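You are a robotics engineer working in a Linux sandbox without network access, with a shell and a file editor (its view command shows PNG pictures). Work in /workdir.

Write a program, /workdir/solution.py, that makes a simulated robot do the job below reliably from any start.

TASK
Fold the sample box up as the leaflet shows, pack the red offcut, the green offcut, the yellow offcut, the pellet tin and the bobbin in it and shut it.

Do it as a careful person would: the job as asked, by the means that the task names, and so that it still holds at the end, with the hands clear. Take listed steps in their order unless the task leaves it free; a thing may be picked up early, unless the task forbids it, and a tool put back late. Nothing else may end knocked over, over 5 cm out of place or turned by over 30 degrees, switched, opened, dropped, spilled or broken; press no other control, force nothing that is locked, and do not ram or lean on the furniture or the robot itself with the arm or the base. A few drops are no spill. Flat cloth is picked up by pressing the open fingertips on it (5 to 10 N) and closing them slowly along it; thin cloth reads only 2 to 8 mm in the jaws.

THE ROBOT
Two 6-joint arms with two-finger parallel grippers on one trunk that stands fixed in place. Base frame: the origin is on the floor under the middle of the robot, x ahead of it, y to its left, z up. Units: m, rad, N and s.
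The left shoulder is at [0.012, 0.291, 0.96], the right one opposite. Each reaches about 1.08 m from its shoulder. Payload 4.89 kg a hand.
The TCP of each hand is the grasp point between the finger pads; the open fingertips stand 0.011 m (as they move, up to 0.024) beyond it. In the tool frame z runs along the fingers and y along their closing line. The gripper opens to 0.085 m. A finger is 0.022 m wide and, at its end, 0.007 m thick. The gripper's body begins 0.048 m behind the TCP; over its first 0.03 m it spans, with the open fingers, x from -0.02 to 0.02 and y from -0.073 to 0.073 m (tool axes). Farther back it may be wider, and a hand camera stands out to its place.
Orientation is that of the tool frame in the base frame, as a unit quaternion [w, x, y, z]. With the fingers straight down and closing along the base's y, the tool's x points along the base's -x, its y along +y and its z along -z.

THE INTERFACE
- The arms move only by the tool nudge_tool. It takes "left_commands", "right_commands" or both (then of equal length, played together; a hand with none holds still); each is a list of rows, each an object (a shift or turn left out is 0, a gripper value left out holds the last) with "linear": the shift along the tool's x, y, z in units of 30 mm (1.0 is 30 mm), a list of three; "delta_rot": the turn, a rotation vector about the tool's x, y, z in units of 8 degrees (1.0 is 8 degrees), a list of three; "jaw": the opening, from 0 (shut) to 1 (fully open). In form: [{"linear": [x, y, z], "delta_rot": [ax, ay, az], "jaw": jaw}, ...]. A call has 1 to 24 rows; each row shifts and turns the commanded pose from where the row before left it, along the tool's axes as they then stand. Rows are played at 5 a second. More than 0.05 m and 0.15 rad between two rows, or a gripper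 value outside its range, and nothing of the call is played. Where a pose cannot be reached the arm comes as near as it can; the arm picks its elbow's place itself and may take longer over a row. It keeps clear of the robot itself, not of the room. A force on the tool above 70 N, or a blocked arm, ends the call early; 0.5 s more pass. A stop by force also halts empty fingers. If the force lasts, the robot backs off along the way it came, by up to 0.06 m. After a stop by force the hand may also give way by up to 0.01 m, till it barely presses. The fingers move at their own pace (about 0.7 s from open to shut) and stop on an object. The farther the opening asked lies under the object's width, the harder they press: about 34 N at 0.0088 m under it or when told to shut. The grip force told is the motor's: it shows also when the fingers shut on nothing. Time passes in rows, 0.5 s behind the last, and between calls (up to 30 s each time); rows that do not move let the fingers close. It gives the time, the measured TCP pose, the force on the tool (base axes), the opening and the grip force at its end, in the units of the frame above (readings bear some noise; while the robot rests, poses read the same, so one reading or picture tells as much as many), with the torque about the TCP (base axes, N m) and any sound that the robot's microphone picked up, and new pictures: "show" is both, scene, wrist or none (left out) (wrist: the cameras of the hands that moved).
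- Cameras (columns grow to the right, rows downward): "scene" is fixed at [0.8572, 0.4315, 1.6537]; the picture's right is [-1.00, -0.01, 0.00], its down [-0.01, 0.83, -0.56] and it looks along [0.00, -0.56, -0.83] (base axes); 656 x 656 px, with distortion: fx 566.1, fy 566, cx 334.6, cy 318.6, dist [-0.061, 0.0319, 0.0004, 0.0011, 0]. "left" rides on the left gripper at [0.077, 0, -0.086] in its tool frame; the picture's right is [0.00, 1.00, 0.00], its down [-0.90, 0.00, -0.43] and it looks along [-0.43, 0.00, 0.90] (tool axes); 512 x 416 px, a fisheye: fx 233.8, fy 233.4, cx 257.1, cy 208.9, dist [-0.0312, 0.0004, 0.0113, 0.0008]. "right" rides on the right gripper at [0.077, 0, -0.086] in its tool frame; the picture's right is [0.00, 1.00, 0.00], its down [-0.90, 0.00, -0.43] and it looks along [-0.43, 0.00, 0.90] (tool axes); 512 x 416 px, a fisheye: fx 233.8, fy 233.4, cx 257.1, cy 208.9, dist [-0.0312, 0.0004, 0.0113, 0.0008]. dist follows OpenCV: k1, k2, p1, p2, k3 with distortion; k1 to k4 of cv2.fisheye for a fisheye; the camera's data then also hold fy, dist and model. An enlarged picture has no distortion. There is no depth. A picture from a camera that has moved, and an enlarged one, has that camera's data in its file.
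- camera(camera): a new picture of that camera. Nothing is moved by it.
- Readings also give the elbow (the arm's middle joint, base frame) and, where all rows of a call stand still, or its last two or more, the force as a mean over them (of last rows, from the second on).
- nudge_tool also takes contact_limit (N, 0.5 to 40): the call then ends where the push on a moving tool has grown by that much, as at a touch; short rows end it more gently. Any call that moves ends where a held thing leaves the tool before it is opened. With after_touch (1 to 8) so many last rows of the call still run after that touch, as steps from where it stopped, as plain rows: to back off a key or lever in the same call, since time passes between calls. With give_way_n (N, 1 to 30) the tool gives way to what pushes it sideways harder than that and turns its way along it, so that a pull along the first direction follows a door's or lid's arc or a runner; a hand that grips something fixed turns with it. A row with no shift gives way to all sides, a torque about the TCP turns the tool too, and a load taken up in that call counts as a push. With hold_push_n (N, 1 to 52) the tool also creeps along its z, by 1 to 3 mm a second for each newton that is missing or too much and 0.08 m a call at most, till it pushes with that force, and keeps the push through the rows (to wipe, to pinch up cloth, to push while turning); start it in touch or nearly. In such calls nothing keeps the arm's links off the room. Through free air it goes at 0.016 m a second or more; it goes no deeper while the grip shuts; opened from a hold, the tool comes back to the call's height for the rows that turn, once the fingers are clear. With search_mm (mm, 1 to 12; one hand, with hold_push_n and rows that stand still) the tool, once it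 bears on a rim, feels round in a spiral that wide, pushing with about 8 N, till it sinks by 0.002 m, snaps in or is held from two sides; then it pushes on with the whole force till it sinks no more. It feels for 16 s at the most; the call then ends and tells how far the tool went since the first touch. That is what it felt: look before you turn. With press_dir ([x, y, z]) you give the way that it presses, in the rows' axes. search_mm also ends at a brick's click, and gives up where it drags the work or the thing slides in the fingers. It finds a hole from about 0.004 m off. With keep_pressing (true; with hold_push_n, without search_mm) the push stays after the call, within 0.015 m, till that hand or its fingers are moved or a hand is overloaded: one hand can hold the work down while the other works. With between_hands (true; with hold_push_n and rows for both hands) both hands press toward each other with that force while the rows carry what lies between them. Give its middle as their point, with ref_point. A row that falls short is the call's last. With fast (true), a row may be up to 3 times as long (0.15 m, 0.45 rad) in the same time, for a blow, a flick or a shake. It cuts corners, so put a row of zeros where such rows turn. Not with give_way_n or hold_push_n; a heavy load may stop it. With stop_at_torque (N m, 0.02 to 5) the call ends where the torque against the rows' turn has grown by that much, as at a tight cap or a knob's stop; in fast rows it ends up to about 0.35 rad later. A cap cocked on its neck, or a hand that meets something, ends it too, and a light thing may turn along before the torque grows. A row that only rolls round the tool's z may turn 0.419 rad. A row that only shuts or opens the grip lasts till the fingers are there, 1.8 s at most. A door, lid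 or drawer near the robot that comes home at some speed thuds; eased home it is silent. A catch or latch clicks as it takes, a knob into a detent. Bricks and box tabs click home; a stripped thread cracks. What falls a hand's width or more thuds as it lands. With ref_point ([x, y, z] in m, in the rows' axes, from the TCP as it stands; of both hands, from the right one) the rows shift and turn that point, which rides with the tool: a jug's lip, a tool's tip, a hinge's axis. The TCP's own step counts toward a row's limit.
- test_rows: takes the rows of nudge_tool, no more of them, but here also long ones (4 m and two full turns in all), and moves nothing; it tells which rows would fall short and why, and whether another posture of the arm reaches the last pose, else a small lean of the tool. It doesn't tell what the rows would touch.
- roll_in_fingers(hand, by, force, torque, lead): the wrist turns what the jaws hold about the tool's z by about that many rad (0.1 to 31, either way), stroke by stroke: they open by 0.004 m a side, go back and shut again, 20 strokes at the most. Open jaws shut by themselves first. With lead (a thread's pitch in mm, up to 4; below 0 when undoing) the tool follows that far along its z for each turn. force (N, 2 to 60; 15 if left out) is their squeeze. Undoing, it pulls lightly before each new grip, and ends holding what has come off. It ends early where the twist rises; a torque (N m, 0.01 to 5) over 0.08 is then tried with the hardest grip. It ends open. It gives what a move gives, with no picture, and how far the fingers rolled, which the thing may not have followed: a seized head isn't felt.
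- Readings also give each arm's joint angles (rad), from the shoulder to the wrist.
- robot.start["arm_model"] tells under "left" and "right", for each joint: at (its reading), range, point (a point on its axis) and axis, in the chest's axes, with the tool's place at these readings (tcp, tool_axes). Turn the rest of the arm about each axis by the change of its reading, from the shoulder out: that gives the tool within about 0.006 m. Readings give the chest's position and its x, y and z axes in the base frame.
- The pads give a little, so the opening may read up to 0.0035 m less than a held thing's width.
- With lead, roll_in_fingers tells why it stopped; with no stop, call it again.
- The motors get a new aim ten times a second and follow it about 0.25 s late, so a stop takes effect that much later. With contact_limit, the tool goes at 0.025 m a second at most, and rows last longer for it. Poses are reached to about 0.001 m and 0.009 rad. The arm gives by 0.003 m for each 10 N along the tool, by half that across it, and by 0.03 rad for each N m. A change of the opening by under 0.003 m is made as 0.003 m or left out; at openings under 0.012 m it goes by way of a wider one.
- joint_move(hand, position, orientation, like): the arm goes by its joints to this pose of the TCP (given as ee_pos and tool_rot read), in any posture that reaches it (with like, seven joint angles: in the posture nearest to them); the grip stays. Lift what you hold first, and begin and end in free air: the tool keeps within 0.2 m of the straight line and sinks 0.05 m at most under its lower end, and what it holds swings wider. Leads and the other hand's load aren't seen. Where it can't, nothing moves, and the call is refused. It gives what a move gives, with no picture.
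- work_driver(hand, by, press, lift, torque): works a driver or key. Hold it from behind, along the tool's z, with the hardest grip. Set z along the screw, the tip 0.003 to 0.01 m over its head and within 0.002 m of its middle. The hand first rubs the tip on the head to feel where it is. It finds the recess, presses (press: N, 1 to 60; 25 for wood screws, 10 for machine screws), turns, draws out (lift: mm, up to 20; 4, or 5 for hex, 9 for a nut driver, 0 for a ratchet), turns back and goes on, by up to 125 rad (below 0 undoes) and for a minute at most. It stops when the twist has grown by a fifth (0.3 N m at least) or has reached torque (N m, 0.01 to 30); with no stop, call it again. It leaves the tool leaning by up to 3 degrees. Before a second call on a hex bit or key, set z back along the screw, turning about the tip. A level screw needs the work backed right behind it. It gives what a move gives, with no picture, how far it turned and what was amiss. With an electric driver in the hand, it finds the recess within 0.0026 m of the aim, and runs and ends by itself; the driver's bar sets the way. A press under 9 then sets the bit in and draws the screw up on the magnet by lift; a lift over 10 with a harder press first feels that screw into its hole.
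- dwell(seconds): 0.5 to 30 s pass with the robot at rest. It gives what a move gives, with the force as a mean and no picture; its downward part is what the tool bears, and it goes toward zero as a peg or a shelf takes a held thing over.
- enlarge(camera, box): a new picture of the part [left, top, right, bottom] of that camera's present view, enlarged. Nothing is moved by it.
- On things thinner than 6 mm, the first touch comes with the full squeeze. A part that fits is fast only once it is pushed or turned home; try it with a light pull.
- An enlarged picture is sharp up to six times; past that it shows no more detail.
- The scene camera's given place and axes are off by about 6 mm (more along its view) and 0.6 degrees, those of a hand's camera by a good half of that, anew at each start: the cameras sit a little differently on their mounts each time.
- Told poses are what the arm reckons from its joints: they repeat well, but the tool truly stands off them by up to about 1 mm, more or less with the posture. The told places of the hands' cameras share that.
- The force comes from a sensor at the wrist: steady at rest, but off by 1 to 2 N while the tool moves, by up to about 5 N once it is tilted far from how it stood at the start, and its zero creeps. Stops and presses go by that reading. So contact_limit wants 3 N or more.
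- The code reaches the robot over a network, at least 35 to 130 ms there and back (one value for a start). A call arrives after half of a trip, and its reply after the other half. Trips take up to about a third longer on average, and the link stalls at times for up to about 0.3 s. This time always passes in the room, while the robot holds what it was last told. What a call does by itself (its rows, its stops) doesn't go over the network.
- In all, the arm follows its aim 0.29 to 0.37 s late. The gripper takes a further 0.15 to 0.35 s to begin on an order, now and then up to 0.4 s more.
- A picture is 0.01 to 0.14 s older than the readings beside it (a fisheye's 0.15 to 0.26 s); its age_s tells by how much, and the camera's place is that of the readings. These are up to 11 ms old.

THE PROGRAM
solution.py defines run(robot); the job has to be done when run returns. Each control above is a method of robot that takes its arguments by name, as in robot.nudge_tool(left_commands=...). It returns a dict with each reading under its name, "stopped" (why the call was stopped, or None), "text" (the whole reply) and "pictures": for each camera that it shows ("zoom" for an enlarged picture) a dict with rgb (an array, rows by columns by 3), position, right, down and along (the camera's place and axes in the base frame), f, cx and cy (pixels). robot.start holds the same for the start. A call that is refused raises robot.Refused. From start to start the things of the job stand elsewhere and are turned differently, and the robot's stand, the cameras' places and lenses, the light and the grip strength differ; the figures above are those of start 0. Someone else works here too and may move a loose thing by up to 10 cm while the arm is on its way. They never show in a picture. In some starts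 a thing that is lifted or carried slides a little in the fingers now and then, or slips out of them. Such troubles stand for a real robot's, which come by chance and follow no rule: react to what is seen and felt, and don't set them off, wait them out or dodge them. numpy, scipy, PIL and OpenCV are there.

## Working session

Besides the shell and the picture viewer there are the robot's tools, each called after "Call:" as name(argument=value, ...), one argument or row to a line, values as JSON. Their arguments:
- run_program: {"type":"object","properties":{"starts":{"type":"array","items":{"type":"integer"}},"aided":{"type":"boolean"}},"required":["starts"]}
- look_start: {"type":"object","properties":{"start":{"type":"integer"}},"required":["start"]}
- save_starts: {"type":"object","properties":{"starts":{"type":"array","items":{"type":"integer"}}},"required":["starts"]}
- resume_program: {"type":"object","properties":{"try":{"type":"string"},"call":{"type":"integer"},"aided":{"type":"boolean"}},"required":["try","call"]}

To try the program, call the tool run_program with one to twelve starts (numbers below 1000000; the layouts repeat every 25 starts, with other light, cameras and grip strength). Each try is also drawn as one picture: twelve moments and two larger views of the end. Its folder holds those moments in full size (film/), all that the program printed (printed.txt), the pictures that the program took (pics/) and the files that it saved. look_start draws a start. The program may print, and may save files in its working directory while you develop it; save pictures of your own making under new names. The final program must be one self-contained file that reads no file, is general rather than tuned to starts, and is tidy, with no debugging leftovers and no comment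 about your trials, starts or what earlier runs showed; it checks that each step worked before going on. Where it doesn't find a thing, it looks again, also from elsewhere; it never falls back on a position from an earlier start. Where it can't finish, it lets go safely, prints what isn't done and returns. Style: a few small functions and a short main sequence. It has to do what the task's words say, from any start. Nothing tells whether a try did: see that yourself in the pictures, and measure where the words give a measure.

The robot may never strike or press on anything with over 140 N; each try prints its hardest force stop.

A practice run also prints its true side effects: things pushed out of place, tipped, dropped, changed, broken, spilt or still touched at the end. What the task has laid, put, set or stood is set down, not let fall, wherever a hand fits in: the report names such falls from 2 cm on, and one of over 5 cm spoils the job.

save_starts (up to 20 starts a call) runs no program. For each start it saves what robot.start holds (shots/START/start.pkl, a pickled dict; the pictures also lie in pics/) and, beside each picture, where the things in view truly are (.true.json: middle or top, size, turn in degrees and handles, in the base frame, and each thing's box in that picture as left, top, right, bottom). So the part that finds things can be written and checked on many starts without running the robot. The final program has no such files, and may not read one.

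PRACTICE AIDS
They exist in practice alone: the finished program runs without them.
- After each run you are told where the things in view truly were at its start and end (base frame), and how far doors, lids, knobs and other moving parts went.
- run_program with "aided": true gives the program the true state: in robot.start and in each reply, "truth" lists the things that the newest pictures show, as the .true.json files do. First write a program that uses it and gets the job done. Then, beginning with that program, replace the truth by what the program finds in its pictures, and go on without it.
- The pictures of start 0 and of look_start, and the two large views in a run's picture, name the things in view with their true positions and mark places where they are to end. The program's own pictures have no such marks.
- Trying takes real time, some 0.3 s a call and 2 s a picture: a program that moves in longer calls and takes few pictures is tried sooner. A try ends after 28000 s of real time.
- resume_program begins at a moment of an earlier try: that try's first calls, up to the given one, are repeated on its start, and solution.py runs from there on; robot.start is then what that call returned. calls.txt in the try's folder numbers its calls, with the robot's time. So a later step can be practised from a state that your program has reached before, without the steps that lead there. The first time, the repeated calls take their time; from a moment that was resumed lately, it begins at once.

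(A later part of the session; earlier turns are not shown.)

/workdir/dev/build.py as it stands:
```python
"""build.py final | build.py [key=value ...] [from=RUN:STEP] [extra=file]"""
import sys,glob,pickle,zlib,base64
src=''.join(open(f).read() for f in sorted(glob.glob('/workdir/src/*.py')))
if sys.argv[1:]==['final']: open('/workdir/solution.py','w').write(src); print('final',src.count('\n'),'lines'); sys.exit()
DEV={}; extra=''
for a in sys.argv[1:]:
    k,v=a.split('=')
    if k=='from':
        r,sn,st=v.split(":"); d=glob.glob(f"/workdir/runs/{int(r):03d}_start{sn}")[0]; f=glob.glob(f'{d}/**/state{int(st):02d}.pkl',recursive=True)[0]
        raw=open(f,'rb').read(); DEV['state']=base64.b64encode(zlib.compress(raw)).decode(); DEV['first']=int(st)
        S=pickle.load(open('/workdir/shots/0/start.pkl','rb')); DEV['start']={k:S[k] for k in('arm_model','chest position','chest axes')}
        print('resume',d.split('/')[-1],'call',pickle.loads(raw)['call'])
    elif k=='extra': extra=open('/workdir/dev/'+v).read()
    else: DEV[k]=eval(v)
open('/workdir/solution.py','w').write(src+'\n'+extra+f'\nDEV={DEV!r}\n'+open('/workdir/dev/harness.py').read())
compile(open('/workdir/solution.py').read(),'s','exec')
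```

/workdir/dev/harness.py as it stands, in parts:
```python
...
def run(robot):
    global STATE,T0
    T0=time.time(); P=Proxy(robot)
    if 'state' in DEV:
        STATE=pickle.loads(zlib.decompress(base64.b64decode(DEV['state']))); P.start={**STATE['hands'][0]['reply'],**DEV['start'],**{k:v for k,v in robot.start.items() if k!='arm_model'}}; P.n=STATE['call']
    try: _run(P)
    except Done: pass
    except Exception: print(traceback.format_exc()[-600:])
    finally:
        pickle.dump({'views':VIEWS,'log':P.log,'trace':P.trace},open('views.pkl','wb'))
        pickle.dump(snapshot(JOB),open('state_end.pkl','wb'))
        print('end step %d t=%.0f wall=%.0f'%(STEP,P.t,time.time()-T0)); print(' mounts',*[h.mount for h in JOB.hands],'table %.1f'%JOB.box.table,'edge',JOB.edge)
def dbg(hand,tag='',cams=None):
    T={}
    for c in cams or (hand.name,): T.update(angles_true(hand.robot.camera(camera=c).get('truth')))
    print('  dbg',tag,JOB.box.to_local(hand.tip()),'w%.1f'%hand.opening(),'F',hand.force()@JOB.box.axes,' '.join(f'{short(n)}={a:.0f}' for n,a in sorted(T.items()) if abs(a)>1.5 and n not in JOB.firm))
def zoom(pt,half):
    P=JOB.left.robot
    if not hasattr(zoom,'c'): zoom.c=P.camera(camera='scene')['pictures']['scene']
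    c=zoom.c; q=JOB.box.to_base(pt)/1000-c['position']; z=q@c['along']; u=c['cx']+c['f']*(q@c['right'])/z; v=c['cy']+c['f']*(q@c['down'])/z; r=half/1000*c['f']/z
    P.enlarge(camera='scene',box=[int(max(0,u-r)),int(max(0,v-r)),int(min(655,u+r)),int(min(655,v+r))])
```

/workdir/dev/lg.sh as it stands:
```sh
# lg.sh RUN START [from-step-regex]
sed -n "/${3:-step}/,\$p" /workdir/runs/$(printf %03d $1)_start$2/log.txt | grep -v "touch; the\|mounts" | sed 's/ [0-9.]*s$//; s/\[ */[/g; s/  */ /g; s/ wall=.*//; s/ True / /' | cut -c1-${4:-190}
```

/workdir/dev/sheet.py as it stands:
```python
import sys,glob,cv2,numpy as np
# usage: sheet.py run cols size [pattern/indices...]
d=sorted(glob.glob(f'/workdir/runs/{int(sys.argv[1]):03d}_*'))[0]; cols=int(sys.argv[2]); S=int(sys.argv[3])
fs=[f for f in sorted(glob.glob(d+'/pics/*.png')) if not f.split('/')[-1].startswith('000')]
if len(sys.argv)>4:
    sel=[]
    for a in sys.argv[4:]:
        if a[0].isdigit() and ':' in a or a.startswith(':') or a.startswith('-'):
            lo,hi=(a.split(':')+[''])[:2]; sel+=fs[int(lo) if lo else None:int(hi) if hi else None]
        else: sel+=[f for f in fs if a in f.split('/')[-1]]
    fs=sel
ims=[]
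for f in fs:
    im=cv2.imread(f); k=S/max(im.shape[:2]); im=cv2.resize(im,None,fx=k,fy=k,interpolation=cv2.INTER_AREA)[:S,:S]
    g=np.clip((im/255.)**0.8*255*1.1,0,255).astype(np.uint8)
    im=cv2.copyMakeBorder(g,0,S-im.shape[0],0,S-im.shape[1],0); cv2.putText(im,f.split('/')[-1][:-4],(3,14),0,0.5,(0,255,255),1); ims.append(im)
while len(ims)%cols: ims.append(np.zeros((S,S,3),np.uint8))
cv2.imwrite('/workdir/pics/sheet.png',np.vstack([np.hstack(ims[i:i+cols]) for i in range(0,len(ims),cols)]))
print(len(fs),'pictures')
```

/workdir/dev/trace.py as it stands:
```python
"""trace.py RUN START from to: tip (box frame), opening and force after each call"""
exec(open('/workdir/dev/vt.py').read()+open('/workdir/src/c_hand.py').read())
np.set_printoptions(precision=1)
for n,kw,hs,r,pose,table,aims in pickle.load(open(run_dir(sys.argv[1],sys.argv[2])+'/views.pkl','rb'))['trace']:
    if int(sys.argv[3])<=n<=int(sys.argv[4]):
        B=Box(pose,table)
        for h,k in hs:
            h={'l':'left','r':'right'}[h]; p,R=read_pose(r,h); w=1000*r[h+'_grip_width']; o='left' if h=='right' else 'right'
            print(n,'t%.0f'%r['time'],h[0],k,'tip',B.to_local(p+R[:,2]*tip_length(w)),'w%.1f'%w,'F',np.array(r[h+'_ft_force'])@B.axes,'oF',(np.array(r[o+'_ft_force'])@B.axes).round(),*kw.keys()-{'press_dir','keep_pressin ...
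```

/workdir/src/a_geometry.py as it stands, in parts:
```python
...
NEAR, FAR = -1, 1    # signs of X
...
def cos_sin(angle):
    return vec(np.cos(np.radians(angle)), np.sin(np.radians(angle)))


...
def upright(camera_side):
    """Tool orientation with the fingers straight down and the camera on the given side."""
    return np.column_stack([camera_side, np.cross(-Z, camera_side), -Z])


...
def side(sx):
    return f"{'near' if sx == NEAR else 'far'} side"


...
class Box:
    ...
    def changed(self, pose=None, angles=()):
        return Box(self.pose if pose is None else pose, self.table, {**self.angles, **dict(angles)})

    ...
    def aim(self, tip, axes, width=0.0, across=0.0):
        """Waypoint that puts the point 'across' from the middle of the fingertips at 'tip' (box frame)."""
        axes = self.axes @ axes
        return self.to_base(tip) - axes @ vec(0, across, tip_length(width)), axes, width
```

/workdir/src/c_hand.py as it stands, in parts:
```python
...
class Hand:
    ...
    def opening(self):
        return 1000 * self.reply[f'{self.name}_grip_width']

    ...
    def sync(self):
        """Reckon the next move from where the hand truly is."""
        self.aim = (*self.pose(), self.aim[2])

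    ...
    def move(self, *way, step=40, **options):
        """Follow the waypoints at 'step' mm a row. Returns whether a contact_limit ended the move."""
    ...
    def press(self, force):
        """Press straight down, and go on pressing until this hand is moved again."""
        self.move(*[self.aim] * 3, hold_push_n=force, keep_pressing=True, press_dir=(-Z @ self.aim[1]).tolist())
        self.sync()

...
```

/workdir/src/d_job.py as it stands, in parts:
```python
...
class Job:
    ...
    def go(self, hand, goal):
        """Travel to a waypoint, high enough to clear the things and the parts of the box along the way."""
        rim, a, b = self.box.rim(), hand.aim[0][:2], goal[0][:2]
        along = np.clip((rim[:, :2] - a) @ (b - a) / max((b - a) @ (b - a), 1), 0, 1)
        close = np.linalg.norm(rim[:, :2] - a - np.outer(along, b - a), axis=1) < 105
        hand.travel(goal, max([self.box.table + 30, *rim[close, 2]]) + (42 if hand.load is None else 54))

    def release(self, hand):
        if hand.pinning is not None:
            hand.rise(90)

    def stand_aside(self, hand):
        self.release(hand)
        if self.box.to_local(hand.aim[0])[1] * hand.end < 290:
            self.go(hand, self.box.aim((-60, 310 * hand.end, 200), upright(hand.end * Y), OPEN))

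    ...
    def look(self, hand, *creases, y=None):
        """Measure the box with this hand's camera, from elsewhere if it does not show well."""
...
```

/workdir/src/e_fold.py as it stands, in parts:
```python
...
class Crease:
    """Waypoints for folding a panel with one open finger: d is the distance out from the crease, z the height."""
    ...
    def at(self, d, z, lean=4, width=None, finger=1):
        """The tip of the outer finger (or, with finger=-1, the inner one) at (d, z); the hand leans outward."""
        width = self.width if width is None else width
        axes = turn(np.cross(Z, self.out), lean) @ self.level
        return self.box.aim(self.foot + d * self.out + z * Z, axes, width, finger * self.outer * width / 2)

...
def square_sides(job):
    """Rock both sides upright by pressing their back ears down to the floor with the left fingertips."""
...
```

```bash
cd /workdir; python3 - <<'E'
import re
s=open('dev/build.py').read()
s=s.replace('''        r,sn,st=v.split(":"); d=glob.glob(f"/workdir/runs/{int(r):03d}_start{sn}")[0]; f=glob.glob(f'{d}/**/state{int(st):02d}.pkl',recursive=True)[0]
        raw=open(f,'rb').read(); DEV['state']=base64.b64encode(zlib.compress(raw)).decode(); DEV['first']=int(st)
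''','''      DEV['state']=[]
      for w in v.split(','):
        r,sn,st=w.split(":"); d=glob.glob(f"/workdir/runs/{int(r):03d}_start{sn}")[0]; f=glob.glob(f'{d}/**/state{int(st):02d}.pkl',recursive=True)[0]
        raw=open(f,'rb').read(); DEV['state'].append((int(st),base64.b64encode(zlib.compress(raw)).decode()))
''')
open('dev/build.py','w').write(s)
s=open('dev/harness.py').read()
s=s.replace('''        STATE=pickle.loads(zlib.decompress(base64.b64decode(DEV['state']))); P.start''','''        DEV['first'],STATE=min([(k,pickle.loads(zlib.decompress(base64.b64decode(b)))) for k,b in DEV['state']],key=lambda e:min(sum(np.linalg.norm(np.array(h['reply'][n+'_ee_pos'])-robot.start[n+'_ee_pos']) for n in('left','right')) for h in e[1]['hands']))
        P.start''')
s=s.replace("'w%.1f'%hand.opening(),'F'","'w%.1f g%.0f'%(hand.opening(),hand.reply[hand.name+'_grip_force']),'F'")
open('dev/harness.py','w').write(s)
s=open('dev/trace.py').read()
s=s.replace("'w%.1f'%w,","'w%.1f g%.0f'%(w,r[h+'_grip_force']),")
open('dev/trace.py','w').write(s)
E
python3 dev/trace.py 58 6 132 137; python3 dev/trace.py 58 0 136 146;  python3 dev/trace.py 58 1 154 164; cat runs/058_start6/calls.txt | sed -n 130,140p; ls runs/058_start6 runs/058_start6/film
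```

```text
132 t302 r 24 tip [  0.9 -68.8  47. ] w46.0 g2 F [-0.6 -3.9  6.4] oF [ 1. -1.  9.] 
133 t305 r 4 tip [  1.  -66.4  30.5] w38.7 g2 F [ 0.2 -3.1  7.5] oF [ 0.  0. 10.] 
134 t307 r 10 tip [  0.7 -74.2   6.2] w20.4 g24 F [-1.8  3.2  6.9] oF [-0. -0. 10.] 
135 t309 r 4 tip [  0.8 -76.2   6.5] w17.9 g17 F [-1.2  0.4  3.5] oF [-0. -0.  9.] 
136 t311 r 2 tip [  0.6 -76.9   6.6] w18.5 g0 F [-0.1 -0.1  0.3] oF [-1. -1.  9.] 
137 t314 r 5 tip [ -0.1 -77.8  62.2] w19.2 g0 F [-0.  -1.  -0.6] oF [-1. -0.  9.] 
136 t319 r 14 tip [  -0.7 -195.3   99. ] w60.5 g0 F [-1.1  1.4 -0.2] oF [1. 1. 9.] 
137 t320 r 2 tip [   0.1 -186.6   55.1] w60.5 g0 F [-1.3  2.   0.6] oF [ 1. -0. 10.] 
138 t326 r 24 tip [  0.6 -68.9  47.2] w45.9 g2 F [-2.6 -0.6  5.9] oF [2. 0. 8.] 
139 t328 r 4 tip [  0.7 -66.1  34. ] w40.9 g4 F [-4.4 -2.  12.5] oF [ 1.  0. 10.] 
140 t329 r 10 tip [  0.9 -66.8  21.4] w32.5 g1 F [-0.8  3.   1.6] oF [ 0. -0.  8.] STOP
141 t332 r 8 tip [  1.1 -74.7   8.9] w21.3 g20 F [-2.6  8.2 10.1] oF [ 2. -1.  9.] 
142 t333 r 4 tip [  1.4 -77.3   9. ] w17.6 g22 F [-2.4  4.8 10.2] oF [1. 0. 8.] 
143 t335 r 2 tip [  1.5 -76.6   8.9] w18.5 g1 F [-0.7  2.9  0. ] oF [0. 1. 9.] 
144 t337 r 5 tip [  0.5 -80.1  61.2] w19.3 g3 F [-0.7  2.4 -2.6] oF [1. 2. 8.] 
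145 t340 r 3 tip [  0.8 -81.2 129.1] w24.4 g20 F [-0.3  1.7 -6.8] oF [-0.  0.  7.] 
146 t341 l 4 tip [  1.6  75.8 110.8] w68.0 g0 F [ 0.6  0.1 -0.1] oF [-1.  1. -1.] 
154 t349 r 14 tip [   0.5 -194.7  100.3] w60.4 g0 F [-0.4  0.1  0.9] oF [0. 0. 9.] 
155 t350 r 2 tip [  -0.1 -186.1   55.5] w60.4 g0 F [0.6 0.4 1.2] oF [0. 0. 9.] 
156 t356 r 24 tip [  0.2 -68.4  47.1] w48.0 g2 F [ 1.6 -1.5  6.1] oF [0. 0. 8.] 
157 t358 r 4 tip [  0.8 -67.9  35.1] w42.0 g8 F [-2.2 -6.4 15.3] oF [0. 0. 9.] 
158 t361 r 10 tip [  0.9 -72.8   9.1] w24.0 g20 F [1.8 6.9 9.4] oF [ 1. -0.  9.] 
159 t362 r 4 tip [  0.6 -73.8   9.1] w23.6 g19 F [-1.3  6.9  9.5] oF [ 1. -0.  8.] 
160 t364 r 2 tip [  0.5 -74.1   9.2] w23.2 g12 F [ 0.  -1.   0.1] oF [ 1. -0.  8.] 
161 t367 r 5 tip [  0.1 -78.6  62. ] w21.6 g12 F [ 0.7 -1.5 -2.4] oF [-1.  2.  8.] 
162 t369 r 3 tip [  0.8 -78.6 129.6] w27.6 g21 F [-0.3 -1.  -6.7] oF [-1.  1.  6.] 
163 t371 l 4 tip [  1.2  74.  115.5] w68.0 g0 F [-0.3 -0.3 -0.1] oF [-0. -0. -0.] 
130 295.7 s nudge_tool
131 296.8 s nudge_tool
132 302.4 s nudge_tool
133 304.7 s nudge_tool
134 307.4 s nudge_tool
135 308.9 s nudge_tool
136 311.1 s nudge_tool
137 313.6 s nudge_tool
138 314.9 s nudge_tool
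139 316.4 s nudge_tool
140 319.8 s nudge_tool
runs/058_start6:
calls.txt
film
film.png
log.txt
pics
printed.txt
solution.py
state01.pkl
state02.pkl
state03.pkl
state04.pkl
state05.pkl
state06.pkl
state07.pkl
state08.pkl
state09.pkl
state10.pkl
state_end.pkl
views.pkl

runs/058_start6/film:
00_0s.png
01_22s.png
02_43s.png
03_62s.png
04_84s.png
05_104s.png
06_134s.png
07_162s.png
08_194s.png
09_233s.png
10_278s.png
11_326s.png
```

```bash
cd /workdir; cat > dev/x2.py <<'E'
def roll_front_wall(job):
    hand = job.right
    square_sides(job)
    crease = Crease(job.box, 'front wall', 0, -X)
    def inner(d, z, lean, width=None):
        return crease.at(d, z, lean, width or (2.5 - d) / cos_sin(lean)[0], finger=-1)
    job.go(hand, inner(85, 110, 20, 60))
    hand.move(inner(80, 72, 35, 60))
    for seg in ([(57,66,35,60),(38,73,35,60),(20,77,35,60)],[(0,76,35,60),(-18,69,35,55)],[(-30,61,33,48)],[(-36,52,30)],[(-36,43,26)],[(-33,35,22)],
        [(-35,29,17)],[(-33,21,11)],[(-29,13,5)],[(-27,7,0),(-27,4,-2)],[(-22,4,-1.5)],[(-18,4,-1)],[(-14,4,-0.5),(-11,4,0)]):
        hand.move(*[inner(*p) for p in seg],step=6); dbg(hand,seg[-1])
    zoom((0,-70,30),90)
    for _ in range(3):
        hand.move(*[job.box.aim((0, -78, 4), upright(-X), 0)] * 4); dbg(hand,'pinch')
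    zoom((0,-70,30),90)
    raise Done
E
sed -i 's/for n,a in sorted(T.items()) if abs(a)>1.5 and n not in JOB.firm))/for n,a in sorted(T.items()) if abs(a)>1.5 and n not in JOB.firm and short(n) not in DEV.get("hide",())),"dY %.1f"%(JOB.box.to_local(vec(*true_pose(hand.robot.truth)[:2],0))[1] if hand.robot.truth and true_pose(hand.robot.truth) is not None else 99))/' dev/harness.py
python3 dev/build.py tries=1 extra=x2.py from=58:6:10,58:1:10,58:0:10 'hide=("nbe","fbe")'
```

```text
resume 058_start6 call 119
resume 058_start1 call 133
resume 058_start0 call 125
```

Call:
resume_program(
  try="058_start6",
  call=119,
  aided=true,
)

```text
start 6: the program ran to its end; ended at 328 s after 48 calls; force stops 0; side effects: lot box front is still touched; lot box inner is still touched; lot box right back ear is still touched; lot box left back ear is still touched; picture: runs/059_start6/film.png
truly, at the start (base frame, m): sample box middle [0.72, -0.067, 0.741], turned 6.0 degrees; red offcut middle [0.86, -0.315, 0.752], turned 91.0 degrees; sample box inside top [0.72, -0.065, 0.743], turned 6.0 degrees; green offcut middle [0.988, -0.199, 0.752], turned -66.0 degrees; yellow offcut middle [0.872, -0.437, 0.752], turned -87.0 degrees; pellet tin middle [1.072, -0.335, 0.755], turned 130.0 degrees; bobbin middle [0.903, 0.484, 0.755], turned 98.0 degrees; sample box left lid wing middle [0.591, 0.13, 0.741], turned to 0.0 degrees (shut 90.0, open 0.0); sample box left back ear middle [0.593, 0.025, 0.741], turned to 0.0 degrees (shut 90.0, open 0.0); sample box lid middle [0.697, 0.139, 0.741], turned to 0.0 degrees (shut 90.0, open 0.0); sample box back wall middle [0.708, 0.039, 0.741], turned to -0.0 degrees (shut 90.0, open 0.0); sample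 box inner wall middle [0.738, -0.227, 0.741], turned to -0.0 degrees (shut 90.0, open 0.0); sample box left side middle [0.605, -0.08, 0.741], turned to 0.0 degrees (shut 90.0, open 0.0); sample box lid flap middle [0.686, 0.235, 0.741], turned to 0.0 degrees (shut 90.0, open 0.0); sample box left front ear middle [0.617, -0.187, 0.741], turned to -0.0 degrees (shut 90.0, open 0.0); sample box wall top middle [0.735, -0.2, 0.741], turned to -0.0 degrees (shut 90.0, open 0.0)
truly, at the end (base frame, m): sample box middle [0.692, -0.045, 0.741], turned 2.0 degrees; red offcut middle [0.86, -0.315, 0.752], turned 91.0 degrees; sample box inside top [0.692, -0.043, 0.743], turned 2.0 degrees; green offcut middle [0.988, -0.199, 0.752], turned -66.0 degrees; yellow offcut middle [0.872, -0.437, 0.752], turned -87.0 degrees; pellet tin middle [1.072, -0.335, 0.755], turned 130.0 degrees; bobbin middle [0.903, 0.484, 0.755], turned 98.0 degrees; sample box inner wall middle [0.695, -0.12, 0.769], turned to 109.9 degrees (shut 90.0, open 0.0); sample box front wall middle [0.696, -0.126, 0.766], turned to 90.0 degrees (shut 90.0, open 0.0); sample box wall top middle [0.696, -0.123, 0.792], turned to 70.2 degrees (shut 90.0, open 0.0); sample box back wall middle [0.687, 0.062, 0.741], turned to 0.1 degrees (shut 90.0, open 0.0); sample box right front ear middle [0.757, -0.12, 0.765], turned to 89.6 degrees (shut 90.0, open 0.0); sample box left front ear middle [0.634, -0.126, 0.765], turned to 89.6 degrees (shut 90.0, open 0.0); sample box right back ear middle [0.752, 0.033, 0.765], turned to 97.1 degrees (shut 90.0, open 0.0); sample box left back ear middle [0.625, 0.027, 0.765], turned to 97.6 degrees (shut 90.0, open 0.0); sample box right side middle [0.783, -0.041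, 0.766], turned to 91.8 degrees (shut 90.0, open 0.0)
truly, parts that move: sample box left lid wing turns from 90 (shut) to 0 (open) degrees: 0 at the start, 0 to 0 on the way, -0 at the end; sample box left back ear turns from 90 (shut) to 0 (open) degrees: 0 at the start, -0.4 to 172 on the way, 97.6 at the end; sample box lid turns from 90 (shut) to 0 (open) degrees: 0 at the start, -0.5 to 0 on the way, -0 at the end; sample box back wall turns from 90 (shut) to 0 (open) degrees: -0 at the start, -0 to 0.5 on the way, 0.1 at the end; sample box inner wall turns from 90 (shut) to 0 (open) degrees: -0 at the start, -0 to 110 on the way, 109.9 at the end; sample box left side turns from 90 (shut) to 0 (open) degrees: 0 at the start, 0 to 133.6 on the way, 92 at the end; sample box lid flap turns from 90 (shut) to 0 (open) degrees: 0 at the start, 0 to 0 on the way, 0 at the end; sample box left front ear turns from 90 (shut) to 0 (open) degrees: -0 at the start, -0.2 to 156.5 on the way, 89.6 at the end
end step 10 t=327 wall=122
```

```bash
cd /workdir; sh dev/lg.sh 59 6 "step 10" 220; python3 dev/sheet.py 59 2 600 zoom
```

```text
== step 10 rolling in the front wall call 119 t=271
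 [123] look l [693.9 -45.9 1.9] err [-0.4 -0.5 -0.3] mis 0.003 (116, 0.99) fw=45 wt=25 iw=1/4 ns=78/70 nfe=86/87 nbe=97/98 fs=71/70 ffe=86/88 fbe=97/98
 [129] look r [692.7 -43.6 2.2] err [0.9 1.8 0.1] mis 0.000 (144, 0.97) fw=44/45 wt=25/23 iw=3/4 ns=89/92 nfe=86 nbe=97/97 fs=93/92 ffe=86 fbe=97/96
 dbg (20, 77, 35, 60) [-0.3 -126.2 59.5] w60.1 g0 F [-1.1 -2.7 1.7] ffe=89 fs=92 fw=69 iw=4 nfe=89 wt=26 dY -1.5
 dbg (-18, 69, 35, 55) [-0.3 -86.2 53.7] w55.6 g0 F [-0.9 -4.4 2.8] ffe=90 fs=92 fw=90 iw=8 nfe=90 wt=40 dY -1.2
 dbg (-30, 61, 33, 48) [0.1 -71.7 49.8] w49.7 g1 F [-1.4 -3.5 6.2] ffe=90 fs=92 fw=90 iw=12 nfe=90 wt=57 dY -0.9
 dbg (-36, 52, 30) [-0.1 -65.4 44.5] w47.2 g2 F [-2.1 -2.8 8.3] ffe=90 fs=92 fw=90 iw=16 nfe=90 wt=69 dY -0.9
 dbg (-36, 43, 26) [0.1 -65.3 39. ] w46.0 g5 F [-2.3 -3.1 11.7] ffe=90 fs=92 fw=90 iw=31 nfe=90 wt=72 dY -0.9
 [142] stop: stopped in row 1 (right hand): the held thing left the tool; the commanded pose is now the
 dbg (-33, 35, 22) [-0. -66.1 28.4] w37.6 g2 F [-1.9 0.9 4.8] ffe=90 fs=92 fw=90 iw=30 nfe=90 wt=90 dY -0.2
 dbg (-35, 29, 17) [0.6 -66.3 24. ] w40.8 g1 F [-1.1 -1. 4.6] ffe=90 fs=92 fw=90 iw=29 nfe=90 wt=96 dY -0.2
 dbg (-33, 21, 11) [0.4 -65.9 19.3] w36.0 g1 F [-0.8 -0.7 4.6] ffe=90 fs=92 fw=90 iw=37 nfe=90 wt=98 dY -0.2
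 dbg (-29, 13, 5) [0.5 -68. 13. ] w32.8 g2 F [-0.1 1.9 3.9] ffe=90 fs=92 fw=90 iw=48 nfe=90 wt=99 dY -0.2
 dbg (-27, 4, -2) [0.2 -69.2 4.9] w30.0 g0 F [0.1 1.6 2.9] ffe=90 fs=92 fw=90 iw=57 nfe=90 wt=98 dY -0.2
 dbg (-22, 4, -1.5) [0. -71.2 3.9] w27.6 g11 F [0.3 2.9 0.1] ffe=90 fs=92 fw=90 iw=61 nfe=90 wt=97 dY -1.9
 dbg (-18, 4, -1) [0.1 -73.1 5.4] w24.8 g14 F [0.1 1.9 2.5] ffe=90 fs=92 fw=89 iw=71 nfe=90 wt=91 dY -2.0
 dbg (-11, 4, 0) [0.3 -77.7 4.3] w18.9 g19 F [0.1 -0.2 1.4] ffe=90 fs=92 fw=89 iw=92 nfe=90 wt=77 dY -4.0
 dbg pinch [0.3 -79.1 4.4] w9.2 g14 F [-1.5 -2.8 2.6] ffe=90 fs=92 fw=90 iw=110 nfe=90 wt=70 dY -1.0
 dbg pinch [0.3 -79.1 4.4] w9.2 g15 F [-1.7 -3.2 3.1] ffe=90 fs=92 fw=90 iw=110 nfe=90 wt=70 dY -1.0
 dbg pinch [0.3 -79.1 4.3] w9.2 g15 F [-0.5 -2.8 3.2] ffe=90 fs=92 fw=90 iw=110 nfe=90 wt=70 dY -1.0
end step 10 t=327
2 pictures
```

Call:
resume_program(
  try="058_start0",
  call=125,
  aided=true,
)

```text
start 0: the program ran to its end; ended at 317 s after 11 calls; force stops 0; side effects: none; picture: runs/060_start0/film.png
truly, at the start (base frame, m): sample box middle [0.822, -0.17, 0.741], turned 11.0 degrees; red offcut middle [0.888, -0.499, 0.752], turned -105.0 degrees; sample box inside top [0.822, -0.168, 0.743], turned 11.0 degrees; green offcut middle [0.738, -0.536, 0.752], turned 127.0 degrees; yellow offcut middle [0.955, -0.389, 0.752], turned -10.0 degrees; pellet tin middle [1.047, -0.397, 0.755], turned 80.0 degrees; bobbin middle [0.948, 0.23, 0.755], turned 84.0 degrees; sample box left lid wing middle [0.677, 0.015, 0.741], turned to 0.0 degrees (shut 90.0, open 0.0); sample box lid flap middle [0.762, 0.128, 0.741], turned to 0.0 degrees (shut 90.0, open 0.0); sample box left back ear middle [0.688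, -0.089, 0.741], turned to 0.0 degrees (shut 90.0, open 0.0); sample box lid middle [0.781, 0.033, 0.741], turned to -0.0 degrees (shut 90.0, open 0.0); sample box left front ear middle [0.73, -0.298, 0.741], turned to -0.0 degrees (shut 90.0, open 0.0); sample box back wall middle [0.801, -0.066, 0.741], turned to -0.0 degrees (shut 90.0, open 0.0); sample box left side middle [0.708, -0.193, 0.741], turned to 0.0 degrees (shut 90.0, open 0.0); sample box right lid wing middle [0.884, 0.057, 0.741], turned to 0.0 degrees (shut 90.0, open 0.0)
truly, at the end (base frame, m): sample box middle [0.763, -0.044, 0.741], turned 1.0 degrees; red offcut middle [0.888, -0.499, 0.752], turned -105.0 degrees; sample box inside top [0.763, -0.042, 0.743], turned 1.0 degrees; green offcut middle [0.738, -0.536, 0.752], turned 127.0 degrees; yellow offcut middle [0.955, -0.389, 0.752], turned -10.0 degrees; pellet tin middle [1.047, -0.397, 0.755], turned 80.0 degrees; bobbin middle [0.948, 0.23, 0.755], turned 84.0 degrees; sample box inner wall middle [0.765, -0.172, 0.805], turned to 5.0 degrees (shut 90.0, open 0.0); sample box right back ear middle [0.832, 0.033, 0.771], turned to 95.4 degrees (shut 90.0, open 0.0); sample box left back ear middle [0.693, 0.03, 0.77], turned to 97.2 degrees (shut 90.0, open 0.0); sample box wall top middle [0.765, -0.161, 0.779], turned to 18.2 degrees (shut 90.0, open 0.0); sample box back wall middle [0.762, 0.063, 0.742], turned to 0.0 degrees (shut 90.0, open 0.0); sample box front wall middle [0.764, -0.143, 0.759], turned to 45.2 degrees (shut 90.0, open 0.0); sample box left front ear middle [0.697, -0.123, 0.771], turned to 89.0 degrees (shut 90.0, open 0.0); sample box right side middle [0.86, -0.043, 0.766], turned to 78.5 degrees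 (shut 90.0, open 0.0); sample box right front ear middle [0.832, -0.122, 0.771], turned to 89.0 degrees (shut 90.0, open 0.0)
truly, parts that move: sample box left lid wing turns from 90 (shut) to 0 (open) degrees: 0 at the start, 0 to 0 on the way, -0 at the end; sample box lid flap turns from 90 (shut) to 0 (open) degrees: 0 at the start, 0 to 0 on the way, 0 at the end; sample box left back ear turns from 90 (shut) to 0 (open) degrees: 0 at the start, -5.8 to 172.1 on the way, 97.2 at the end; sample box lid turns from 90 (shut) to 0 (open) degrees: -0 at the start, -0.4 to -0 on the way, -0 at the end; sample box left front ear turns from 90 (shut) to 0 (open) degrees: -0 at the start, -5.9 to 157 on the way, 89 at the end; sample box back wall turns from 90 (shut) to 0 (open) degrees: -0 at the start, -0 to 0.4 on the way, 0 at the end; sample box left side turns from 90 (shut) to 0 (open) degrees: 0 at the start, 0 to 137.4 on the way, 86 at the end; sample box right lid wing turns from 90 (shut) to 0 (open) degrees: 0 at the start, 0 to 0.2 on the way, 0.2 at the end
rolling in the front wall: the sides do not stand upright
Not done: rolling in the front wall did not succeed.
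end step 10 t=317 wall=35
```

```bash
cd /workdir; sh dev/lg.sh 60 0 "step 10" 220; python3 dev/trace.py 60 0 129 136; python3 dev/trace.py 58 0 129 135; python3 dev/trace.py 58 1 137 153; python3 dev/sheet.py 60 2 620 -2:
```

```text
== step 10 rolling in the front wall call 125 t=293
 [129] look l [765.1 -44.8 -0.3] err [-1.2 -0.2 -0.5] mis 0.008 (100, 0.99) fw=46 wt=22 iw=5/5 ns=84/71 nfe=88/89 nbe=97/98 fs=71/71 ffe=88/89 fbe=95/98
 [135] look r [764.9 -42.4 0.5] err [1.7 1.3 -0.2] mis 0.003 (112, 0.97) fw=43/45 wt=24/18 iw=5/5 ns=84/86 nfe=88 nbe=97/98 fs=93/92 ffe=88 fbe=95/96
rolling in the front wall: the sides do not stand upright
Not done: rolling in the front wall did not succeed.
end step 10 t=317
130 t302 l 3 tip [-7.6 77.9 91.4] w84.8 g0 F [ 1.3  0.4 -0.4] oF [-1.  1.  0.] 
131 t309 l 24 tip [ 1.  78.2 40.2] w69.2 g0 F [0.4 0.3 3.1] oF [-1.  1.  0.] 
132 t310 l 1 tip [ 0.6 78.1 39.9] w68.9 g0 F [1.4 0.2 4.1] oF [-1.  2.  0.] 
133 t312 l 3 tip [ 1.6 78.1 39. ] w69.7 g2 F [3.  0.2 7.6] oF [-1.  1.  0.] hold_push_n 
134 t315 r 6 tip [ -10.  -129.9  159.3] w85.1 g0 F [-1.3  0.9  0.1] oF [ 3. -0.  7.] 
136 t317 l 4 tip [  1.5  75.3 121.4] w68.9 g0 F [0.4 0.3 0. ] oF [-1.  1. -0.] 
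130 t303 l 3 tip [-7.4 78.1 91.1] w84.8 g0 F [1.1 0.3 0. ] oF [-1.  1. -0.] 
131 t309 l 24 tip [ 0.4 78.3 40.7] w70.0 g0 F [ 0.9 -0.1  3.1] oF [-1.  1. -0.] 
132 t311 l 1 tip [ 0.5 78.2 40. ] w68.0 g0 F [1.1 0.1 4.1] oF [-1.  1. -0.] 
133 t312 l 3 tip [ 0.8 78.1 39.4] w68.9 g1 F [2.4 0.7 6.9] oF [-1.  1. -0.] hold_push_n 
134 t315 r 6 tip [ -10.4 -129.9  160.9] w85.1 g0 F [-0.6  0.1 -0.1] oF [3. 1. 8.] 
138 t315 l 3 tip [-7.1 77.5 91.8] w84.8 g0 F [-0.5 -0.1  1.4] oF [-0. -0. -0.] 
139 t321 l 24 tip [ 1.7 78.1 41.6] w70.0 g2 F [0.5 0.3 6.2] oF [-0.  0. -0.] 
140 t322 l 1 tip [ 0.9 78.1 41.5] w70.0 g2 F [ 0.6 -0.1  5.7] oF [0. 0. 0.] 
141 t323 l 3 tip [ 0.5 78.1 38.7] w70.4 g2 F [ 0.3 -0.5  5.1] oF [-0. -0. -0.] hold_push_n 
142 t326 r 6 tip [  -8.6 -130.4  160.1] w85.2 g0 F [-0.6 -1.1 -0.5] oF [ 1. -0.  5.] 
144 t329 l 4 tip [  4.7  76.1 113.8] w68.0 g0 F [ 0.5  0.  -0.5] oF [-0. -1. -0.] 
145 t331 r 6 tip [ -60.8 -309.7  199.3] w85.2 g0 F [-0.1 -0.6  0. ] oF [ 0. -0. -0.] 
146 t332 l 3 tip [-10.6  70.5 160.3] w85.2 g0 F [ 0.6 -0.1 -0.4] oF [-0. -0.  0.] 
148 t334 l 3 tip [-7.  77.3 90.8] w85.2 g0 F [-0.4 -0.   0.7] oF [-0. -0. -0.] 
149 t340 l 24 tip [ 1.4 77.7 41.3] w69.2 g1 F [0.6 0.  5.1] oF [-0. -0. -0.] 
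150 t341 l 1 tip [ 0.5 77.5 41.6] w68.8 g1 F [1.5 0.  5.3] oF [-0. -0.  0.] 
151 t342 l 3 tip [ 1.7 77.9 41.1] w69.6 g2 F [1.4 0.1 8. ] oF [ 0. -0.  0.] hold_push_n 
152 t345 r 6 tip [ -11.  -129.3  160.1] w85.2 g0 F [-0.1 -1.2 -0.1] oF [2. 0. 8.] 
2 pictures
```

View /workdir/pics/sheet.png

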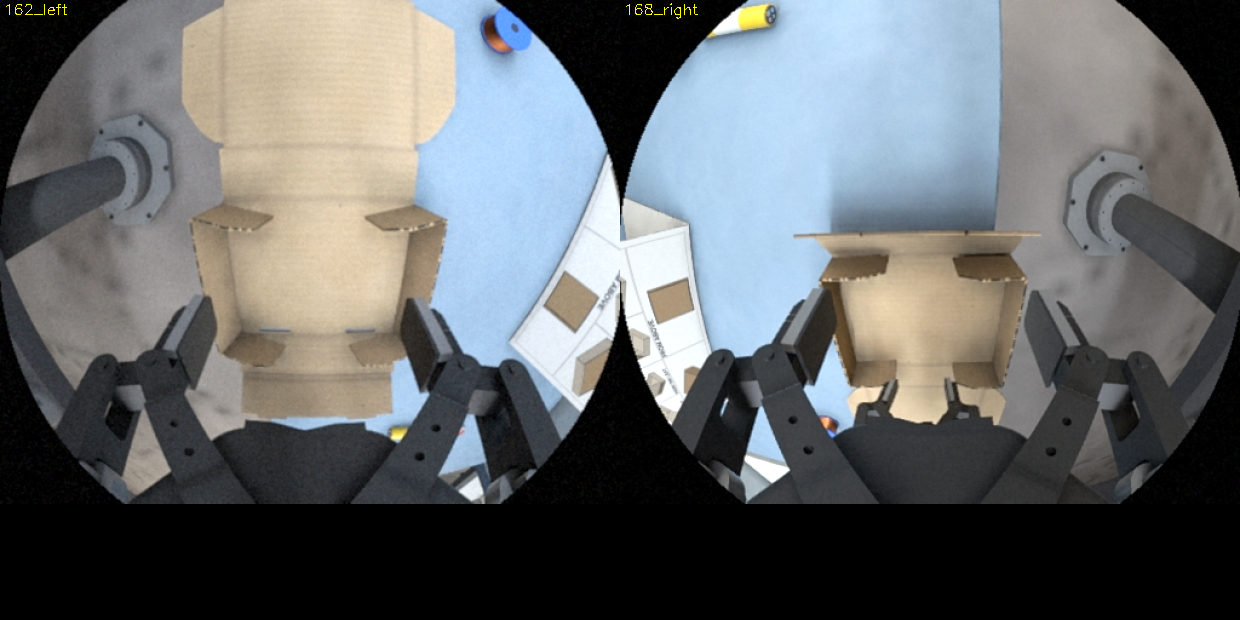

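```bash
cd /workdir; for s in 0 1 6; do echo "## $s"; sh dev/lg.sh 58 $s "step 3" 300 | sed '/step 10/,$d' | grep -v stop | sed 's/look \(.\) \[[^]]*\] err \[[^]]*\] mis [0-9.]* ([^)]*)/\1/; s/=[-0-9]*\//=/g' | cut -c1-110; done; ls pics | head -50
```

```text
## 0
== step 3 raising the near side call 37 t=76
 [40] l 
 [45] r ns=0
 [55] r ns=79
== step 4 raising the far side call 55 t=117
 [57] r ns=79 fs=0
 [67] r ns=79 fs=78
== step 5 turning in the far front ear call 67 t=144
 [69] r ns=79 fs=78 ffe=0
 [77] r ns=79 fs=72 ffe=89
== step 6 turning in the near front ear call 77 t=166
 [77] r ns=79 nfe=-1 fs=72 ffe=89
 [85] r ns=70 nfe=89 fs=72 ffe=89
== step 7 turning in the far back ear call 85 t=186
 [85] r ns=70 nfe=89 fs=72 ffe=89
 [92] l ns=70 nfe=89 fs=72 ffe=89 fbe=0
 [100] l ns=70 nfe=89 fs=71 ffe=89 fbe=98
== step 8 turning in the near back ear call 100 t=223
 [100] l ns=70 nfe=89 nbe=0 fs=71 ffe=89 fbe=98
 [108] l ns=71 nfe=89 nbe=98 fs=71 ffe=89 fbe=98
== step 9 raising the front wall call 108 t=244
 [108] l ns=71 nfe=89 nbe=98 fs=71 ffe=89 fbe=98
 [115] r fw=0 ns=71 nfe=89 nbe=98 fs=71 ffe=89 fbe=98
 [125] r fw=46 wt=18 iw=5 ns=71 nfe=88 nbe=98 fs=71 ffe=89 fbe=98
## 1
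== step 3 raising the near side call 42 t=83
 [46] l 
 [51] r ns=0
 [61] r ns=78
== step 4 raising the far side call 61 t=127
 [63] r ns=78 fs=0
 [75] r ns=78 fs=78
== step 5 turning in the far front ear call 75 t=162
 [77] r ns=78 fs=78 ffe=0
 [85] r ns=78 fs=71 ffe=89
== step 6 turning in the near front ear call 85 t=182
 [85] r ns=78 nfe=-1 fs=71 ffe=89
 [93] r ns=71 nfe=91 fs=71 ffe=89
== step 7 turning in the far back ear call 93 t=201
 [93] r ns=71 nfe=91 fs=71 ffe=89
 [100] l ns=71 nfe=91 fs=71 ffe=89 fbe=0
 [108] l ns=71 nfe=91 fs=73 ffe=89 fbe=97
== step 8 turning in the near back ear call 108 t=237
 [108] l ns=71 nfe=91 nbe=0 fs=73 ffe=89 fbe=97
 [116] l ns=71 nfe=91 nbe=97 fs=73 ffe=88 fbe=97
== step 9 raising the front wall call 116 t=257
 [116] l ns=71 nfe=91 nbe=97 fs=73 ffe=88 fbe=97
 [123] r fw=0 ns=71 nfe=91 nbe=97 fs=73 ffe=88 fbe=97
 [133] r fw=45 wt=13 iw=8 ns=71 nfe=87 nbe=97 fs=73 ffe=92 fbe=97
## 6
== step 3 raising the near side call 31 t=59
 [34] l 
 [39] r ns=0
 [49] r ns=76
== step 4 raising the far side call 49 t=101
 [51] r ns=76 fs=0
 [61] r ns=76 fs=78
== step 5 turning in the far front ear call 61 t=128
 [63] r ns=76 fs=78 ffe=0
 [71] r ns=76 fs=70 ffe=88
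== step 6 turning in the near front ear call 71 t=147
 [71] r ns=76 nfe=-0 fs=70 ffe=88
 [79] r ns=70 nfe=87 fs=70 ffe=87
== step 7 turning in the far back ear call 79 t=166
 [79] r ns=70 nfe=87 fs=70 ffe=87
 [86] l ns=70 nfe=87 fs=70 ffe=87 fbe=0
 [94] l ns=70 nfe=87 fs=70 ffe=87 fbe=98
== step 8 turning in the near back ear call 94 t=202
 [94] l ns=70 nfe=87 nbe=0 fs=70 ffe=87 fbe=98
 [102] l ns=70 nfe=87 nbe=98 fs=70 ffe=87 fbe=98
== step 9 raising the front wall call 102 t=223
 [102] l ns=70 nfe=87 nbe=98 fs=70 ffe=87 fbe=98
 [109] r fw=0 ns=70 nfe=87 nbe=98 fs=70 ffe=87 fbe=98
 [119] r fw=46 wt=23 iw=4 ns=70 nfe=86 nbe=98 fs=70 ffe=86 fbe=98
blank.png
blank_raw.png
grid0.png
grid1.png
grip.png
leaf.png
sheet.png
tops.png
```

```bash
cd /workdir; cat > dev/x2.py <<'E'
def roll_front_wall(job):
    hand = job.left
    job.stand_aside(job.right); job.release(hand); job.look(hand)
    for sx in (NEAR,FAR):
        f=lambda x,z: job.box.aim((sx*(x+25),42,z),upright(Y),50)
        job.go(hand,f(62,70)); hand.move(f(62,24),f(43,24),f(43,24),f(43,24),step=8); dbg(hand,'side')
        hand.move(f(58,24),f(58,80),step=15)
    job.look(hand,side(NEAR),side(FAR))
    T=lambda z,w: job.box.aim((0,74,z),upright(Y),w)
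    job.go(hand,T(60,85))
    for z in (50,47,44,41):
        hand.move(T(z,85),step=3); dbg(hand,'vert%d'%z)
    zoom((0,60,30),90)
    hand.move(T(70,85)); job.look(hand,side(NEAR),side(FAR)); job.go(hand,T(60,85))
    for z,w in ((50,85),(47,80),(44,75),(42,72)):
        hand.move(T(z,w),step=3); dbg(hand,'arc%d'%z)
    hand.press(9); hand.pinning=78; dbg(hand,'pressed')
    hand = job.right
    job.box = job.box.changed(angles={side(NEAR): 91, side(FAR): 91})
    job.look(job.right, side(NEAR), side(FAR), y=-130); dbg(job.left)
    crease = Crease(job.box, 'front wall', 0, -X)
    def inner(d, z, lean, width=None):
        return crease.at(d, z, lean, width or (2.5 - d) / cos_sin(lean)[0], finger=-1)
    job.go(hand, inner(85, 110, 20, 60))
    hand.move(inner(80, 72, 35, 60))
    for i,seg in enumerate(([(57,66,35,60),(38,73,35,60),(20,77,35,60),(0,76,35,60),(-18,69,35,55)],[(-30,61,33,48)],[(-36,52,30)],[(-36,43,26)],[(-33,35,22)],
        [(-35,29,17),(-33,21,11)],[(-29,13,5),(-27,7,0),(-27,4,-2)],[(-22,4,-1.5)],[(-18,4,-1)],[(-14,4,-0.5),(-11,4,0)])):
        hand.move(*[inner(*p) for p in seg],step=6); dbg(hand,seg[-1])
        if i==1:
            L=job.left; L.sync(); L.move((L.aim[0]+3*Z,L.aim[1],L.aim[2]+4)); dbg(L,'eased')
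    hand.move(*[job.box.aim((0, -78, 4), upright(-X), 0)] * 4); dbg(hand,'pinch')
    raise Done
E
python3 dev/build.py tries=1 extra=x2.py from=58:6:10,58:1:10,58:0:10 'hide=("nfe","ffe")'
```

```text
resume 058_start6 call 119
resume 058_start1 call 133
resume 058_start0 call 125
```

Call:
resume_program(
  try="058_start0",
  call=125,
  aided=true,
)

```text
start 0: the program ran to its end; ended at 375 s after 69 calls; force stops 0; side effects: lot box front is still touched; lot box right back ear is still touched; lot box left back ear is still touched; lot box inner is still touched; picture: runs/061_start0/film.png
truly, at the start (base frame, m): sample box middle [0.822, -0.17, 0.741], turned 11.0 degrees; red offcut middle [0.888, -0.499, 0.752], turned -105.0 degrees; sample box inside top [0.822, -0.168, 0.743], turned 11.0 degrees; green offcut middle [0.738, -0.536, 0.752], turned 127.0 degrees; yellow offcut middle [0.955, -0.389, 0.752], turned -10.0 degrees; pellet tin middle [1.047, -0.397, 0.755], turned 80.0 degrees; bobbin middle [0.948, 0.23, 0.755], turned 84.0 degrees; sample box left lid wing middle [0.677, 0.015, 0.741], turned to 0.0 degrees (shut 90.0, open 0.0); sample box lid flap middle [0.762, 0.128, 0.741], turned to 0.0 degrees (shut 90.0, open 0.0); sample box left back ear middle [0.688, -0.089, 0.741], turned to 0.0 degrees (shut 90.0, open 0.0); sample box lid middle [0.781, 0.033, 0.741], turned to -0.0 degrees (shut 90.0, open 0.0); sample box left front ear middle [0.73, -0.298, 0.741], turned to -0.0 degrees (shut 90.0, open 0.0); sample box back wall middle [0.801, -0.066, 0.741], turned to -0.0 degrees (shut 90.0, open 0.0); sample box left side middle [0.708, -0.193, 0.741], turned to 0.0 degrees (shut 90.0,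 open 0.0); sample box right lid wing middle [0.884, 0.057, 0.741], turned to 0.0 degrees (shut 90.0, open 0.0)
truly, at the end (base frame, m): sample box middle [0.773, -0.045, 0.741], turned -1.0 degrees; red offcut middle [0.888, -0.499, 0.752], turned -105.0 degrees; sample box inside top [0.773, -0.043, 0.743], turned -1.0 degrees; green offcut middle [0.738, -0.536, 0.752], turned 127.0 degrees; yellow offcut middle [0.955, -0.389, 0.752], turned -10.0 degrees; pellet tin middle [1.047, -0.397, 0.755], turned 80.0 degrees; bobbin middle [0.948, 0.23, 0.755], turned 84.0 degrees; sample box front wall middle [0.772, -0.128, 0.766], turned to 87.0 degrees (shut 90.0, open 0.0); sample box wall top middle [0.772, -0.126, 0.792], turned to 71.0 degrees (shut 90.0, open 0.0); sample box inner wall middle [0.772, -0.099, 0.788], turned to 34.9 degrees (shut 90.0, open 0.0); sample box back wall middle [0.775, 0.061, 0.741], turned to 0.0 degrees (shut 90.0, open 0.0); sample box right front ear middle [0.837, -0.111, 0.765], turned to 116.7 degrees (shut 90.0, open 0.0); sample box left front ear middle [0.711, -0.123, 0.765], turned to 89.5 degrees (shut 90.0, open 0.0); sample box left back ear middle [0.711, 0.032, 0.765], turned to 94.3 degrees (shut 90.0, open 0.0); sample box right back ear middle [0.837, 0.028, 0.765], turned to 98.4 degrees (shut 90.0, open 0.0); sample box right side middle [0.864, -0.046, 0.766], turned to 92.0 degrees (shut 90.0, open 0.0)
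truly, parts that move: sample box left lid wing turns from 90 (shut) to 0 (open) degrees: 0 at the start, 0 to 0 on the way, -0 at the end; sample box lid flap turns from 90 (shut) to 0 (open) degrees: 0 at the start, 0 to 0 on the way, 0 at the end; sample box left back ear turns from 90 (shut) to 0 (open) degrees: 0 at the start, 0 to 101.6 on the way, 94.3 at the end; sample box lid turns from 90 (shut) to 0 (open) degrees: -0 at the start, -0.3 to -0 on the way, -0 at the end; sample box left front ear turns from 90 (shut) to 0 (open) degrees: -0 at the start, -0 to 107.3 on the way, 89.5 at the end; sample box back wall turns from 90 (shut) to 0 (open) degrees: -0 at the start, -0 to 0.3 on the way, 0 at the end; sample box left side turns from 90 (shut) to 0 (open) degrees: 0 at the start, 0 to 92 on the way, 91.3 at the end; sample box right lid wing turns from 90 (shut) to 0 (open) degrees: 0 at the start, 0 to 0.4 on the way, 0.4 at the end
end step 10 t=375 wall=162
```

```bash
cd /workdir; sh dev/lg.sh 61 0 "step 10" 200
```

```text
== step 10 rolling in the front wall call 125 t=293
 [129] look l [765.3 -44.3 -0.1] err [-1.3 0.3 -0.4] mis 0.007 (98, 0.97) fw=46 wt=22 iw=5/5 ns=84/71 nfe=88/89 nbe=97/98 fs=71/71 ffe=89/89 fbe=95/98
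 dbg side [-68.6 42.4 23.5] w50.1 g0 F [0.1 0.3 0.3] fbe=98 fs=71 fw=45 nbe=98 ns=74 wt=18 dY -0.1
 dbg side [68.6 41.5 23.9] w50.1 g0 F [0.7 -0.2 0.1] fbe=98 fs=62 fw=45 nbe=98 ns=74 wt=18 dY 2.7
 [139] look l [775.1 -42.3 -1.1] err [-1.7 -0.5 -0.5] mis 0.017 (77, 0.74) fw=47 wt=23 iw=6/5 ns=90/74 nfe=88/89 nbe=97/98 fs=38/62 ffe=89/89 fbe=95/98
 dbg vert50 [0.2 74.2 50.8] w85.1 g0 F [-0.3 0.2 2.4] fbe=98 fs=63 fw=45 nbe=98 ns=77 dY 0.7
 dbg vert47 [0.5 73.7 49.7] w85.1 g0 F [-0.1 0.1 4.1] fbe=98 fs=63 fw=45 nbe=98 ns=78 dY 0.7
 dbg vert44 [0.4 73.3 47.1] w85.7 g1 F [-0.1 -0. 4.4] fbe=99 fs=64 fw=45 nbe=98 ns=81 dY 0.7
 dbg vert41 [0.3 74.2 43.9] w86.0 g0 F [-0.1 0.5 4.8] fbe=99 fs=66 fw=44 nbe=98 ns=84 dY 0.7
 [153] look l [772.2 -41.1 -0.9] err [-1.2 0.5 -0.6] mis 0.001 (101, 0.99) fw=45 wt=23 iw=5/5 ns=78/80 nfe=88/89 nbe=97/98 fs=66/65 ffe=89/89 fbe=95/98
 dbg arc50 [1. 74.2 49.8] w84.8 g0 F [0.7 0.4 0.4] fbe=98 fs=65 fw=44 nbe=98 ns=80 dY -0.5
 dbg arc47 [0.9 74.2 47.1] w80.1 g0 F [1. 0.4 1.6] fbe=98 fs=65 fw=44 nbe=98 ns=82 dY -0.5
 dbg arc44 [1. 74. 44.1] w75.3 g0 F [1.3 0.7 1.8] fbe=98 fs=65 fw=44 nbe=98 ns=86 dY -0.5
 dbg arc42 [0.8 74.1 42.2] w72.0 g0 F [0.8 0.4 1.3] fbe=98 fs=65 fw=44 nbe=98 ns=88 dY -0.5
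 dbg pressed [0.6 73.8 38.7] w72.0 g0 F [-0.3 0.1 4.6] fbe=98 fs=68 fw=44 nbe=98 ns=92 dY -0.3
 [166] look r [773.9 -40.4 -0.4] err [2.5 1. -0.1] mis 0.003 (118, 0.98) fw=41/44 wt=27/18 iw=5/5 ns=91/92 nfe=88 nbe=97/99 fs=72/70 ffe=89 fbe=95/99
 dbg [-0.4 73. 38.7] w72.0 g0 F [-0.3 0.1 4.6] fbe=99 fs=70 fw=44 iw=5 nbe=99 ns=92 wt=18 dY -1.0
 dbg (-18, 69, 35, 55) [0.3 -87.1 53.9] w56.0 g0 F [-0.1 -1.2 2.4] fbe=99 fw=90 iw=10 nbe=98 ns=92 wt=34 dY -0.9
 dbg (-30, 61, 33, 48) [1.1 -72.3 51.3] w49.6 g2 F [-0.5 -1. 6.9] fbe=101 fw=91 iw=14 nbe=100 ns=92 wt=50 dY 0.4
 dbg eased [-0.6 73.3 33.4] w77.6 g0 F [-0.8 -0.8 2.4] fbe=102 fw=91 iw=14 nbe=101 ns=91 wt=50 dY 2.2
 dbg (-36, 52, 30) [1.4 -63.8 49.2] w48.4 g6 F [-0.8 1.3 16.8] fbe=102 fw=91 iw=15 nbe=101 ns=91 wt=57 dY 2.1
 dbg (-36, 43, 26) [1.4 -62.4 47.6] w48.4 g12 F [-4.1 5.4 25.3] fbe=102 fw=91 iw=15 nbe=101 ns=92 wt=62 dY 2.1
 dbg (-33, 35, 22) [1.8 -62.1 47. ] w45.9 g20 F [-7.4 8.5 37.1] fbe=102 fw=88 iw=16 nbe=101 ns=91 wt=66 dY 1.8
 dbg (-33, 21, 11) [2.6 -66. 27. ] w43.7 g9 F [1.1 -0.3 15.9] fbe=104 fw=86 iw=14 nbe=102 ns=91 wt=69 dY 2.7
 [184] stop: stopped in row 3 (right hand): the held thing left the tool; the commanded pose is now the
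 dbg (-27, 4, -2) [2.1 -66.6 15.4] w44.8 g9 F [0.3 4.5 19. ] fbe=104 fs=92 fw=90 iw=30 nbe=100 wt=70 dY 1.7
 dbg (-22, 4, -1.5) [2. -67. 15.] w44.8 g9 F [1.2 9. 17.7] fbe=104 fs=92 fw=90 iw=32 nbe=100 wt=70 dY 1.5
 dbg (-18, 4, -1) [1.6 -69.6 14.1] w44.8 g9 F [0.4 7.9 16.4] fbe=102 fs=92 fw=90 iw=33 nbe=98 wt=70 dY -1.2
 dbg (-11, 4, 0) [1.6 -73.3 13.6] w44.8 g10 F [-0.8 7.6 13.2] fbe=99 fs=92 fw=88 iw=33 nbe=94 wt=70 dY -4.3
 dbg pinch [1.4 -75.1 13.1] w44.8 g8 F [-0.6 5.3 13.3] fbe=98 fs=92 fw=87 iw=35 nbe=94 wt=71 dY -4.8
end step 10 t=375
```

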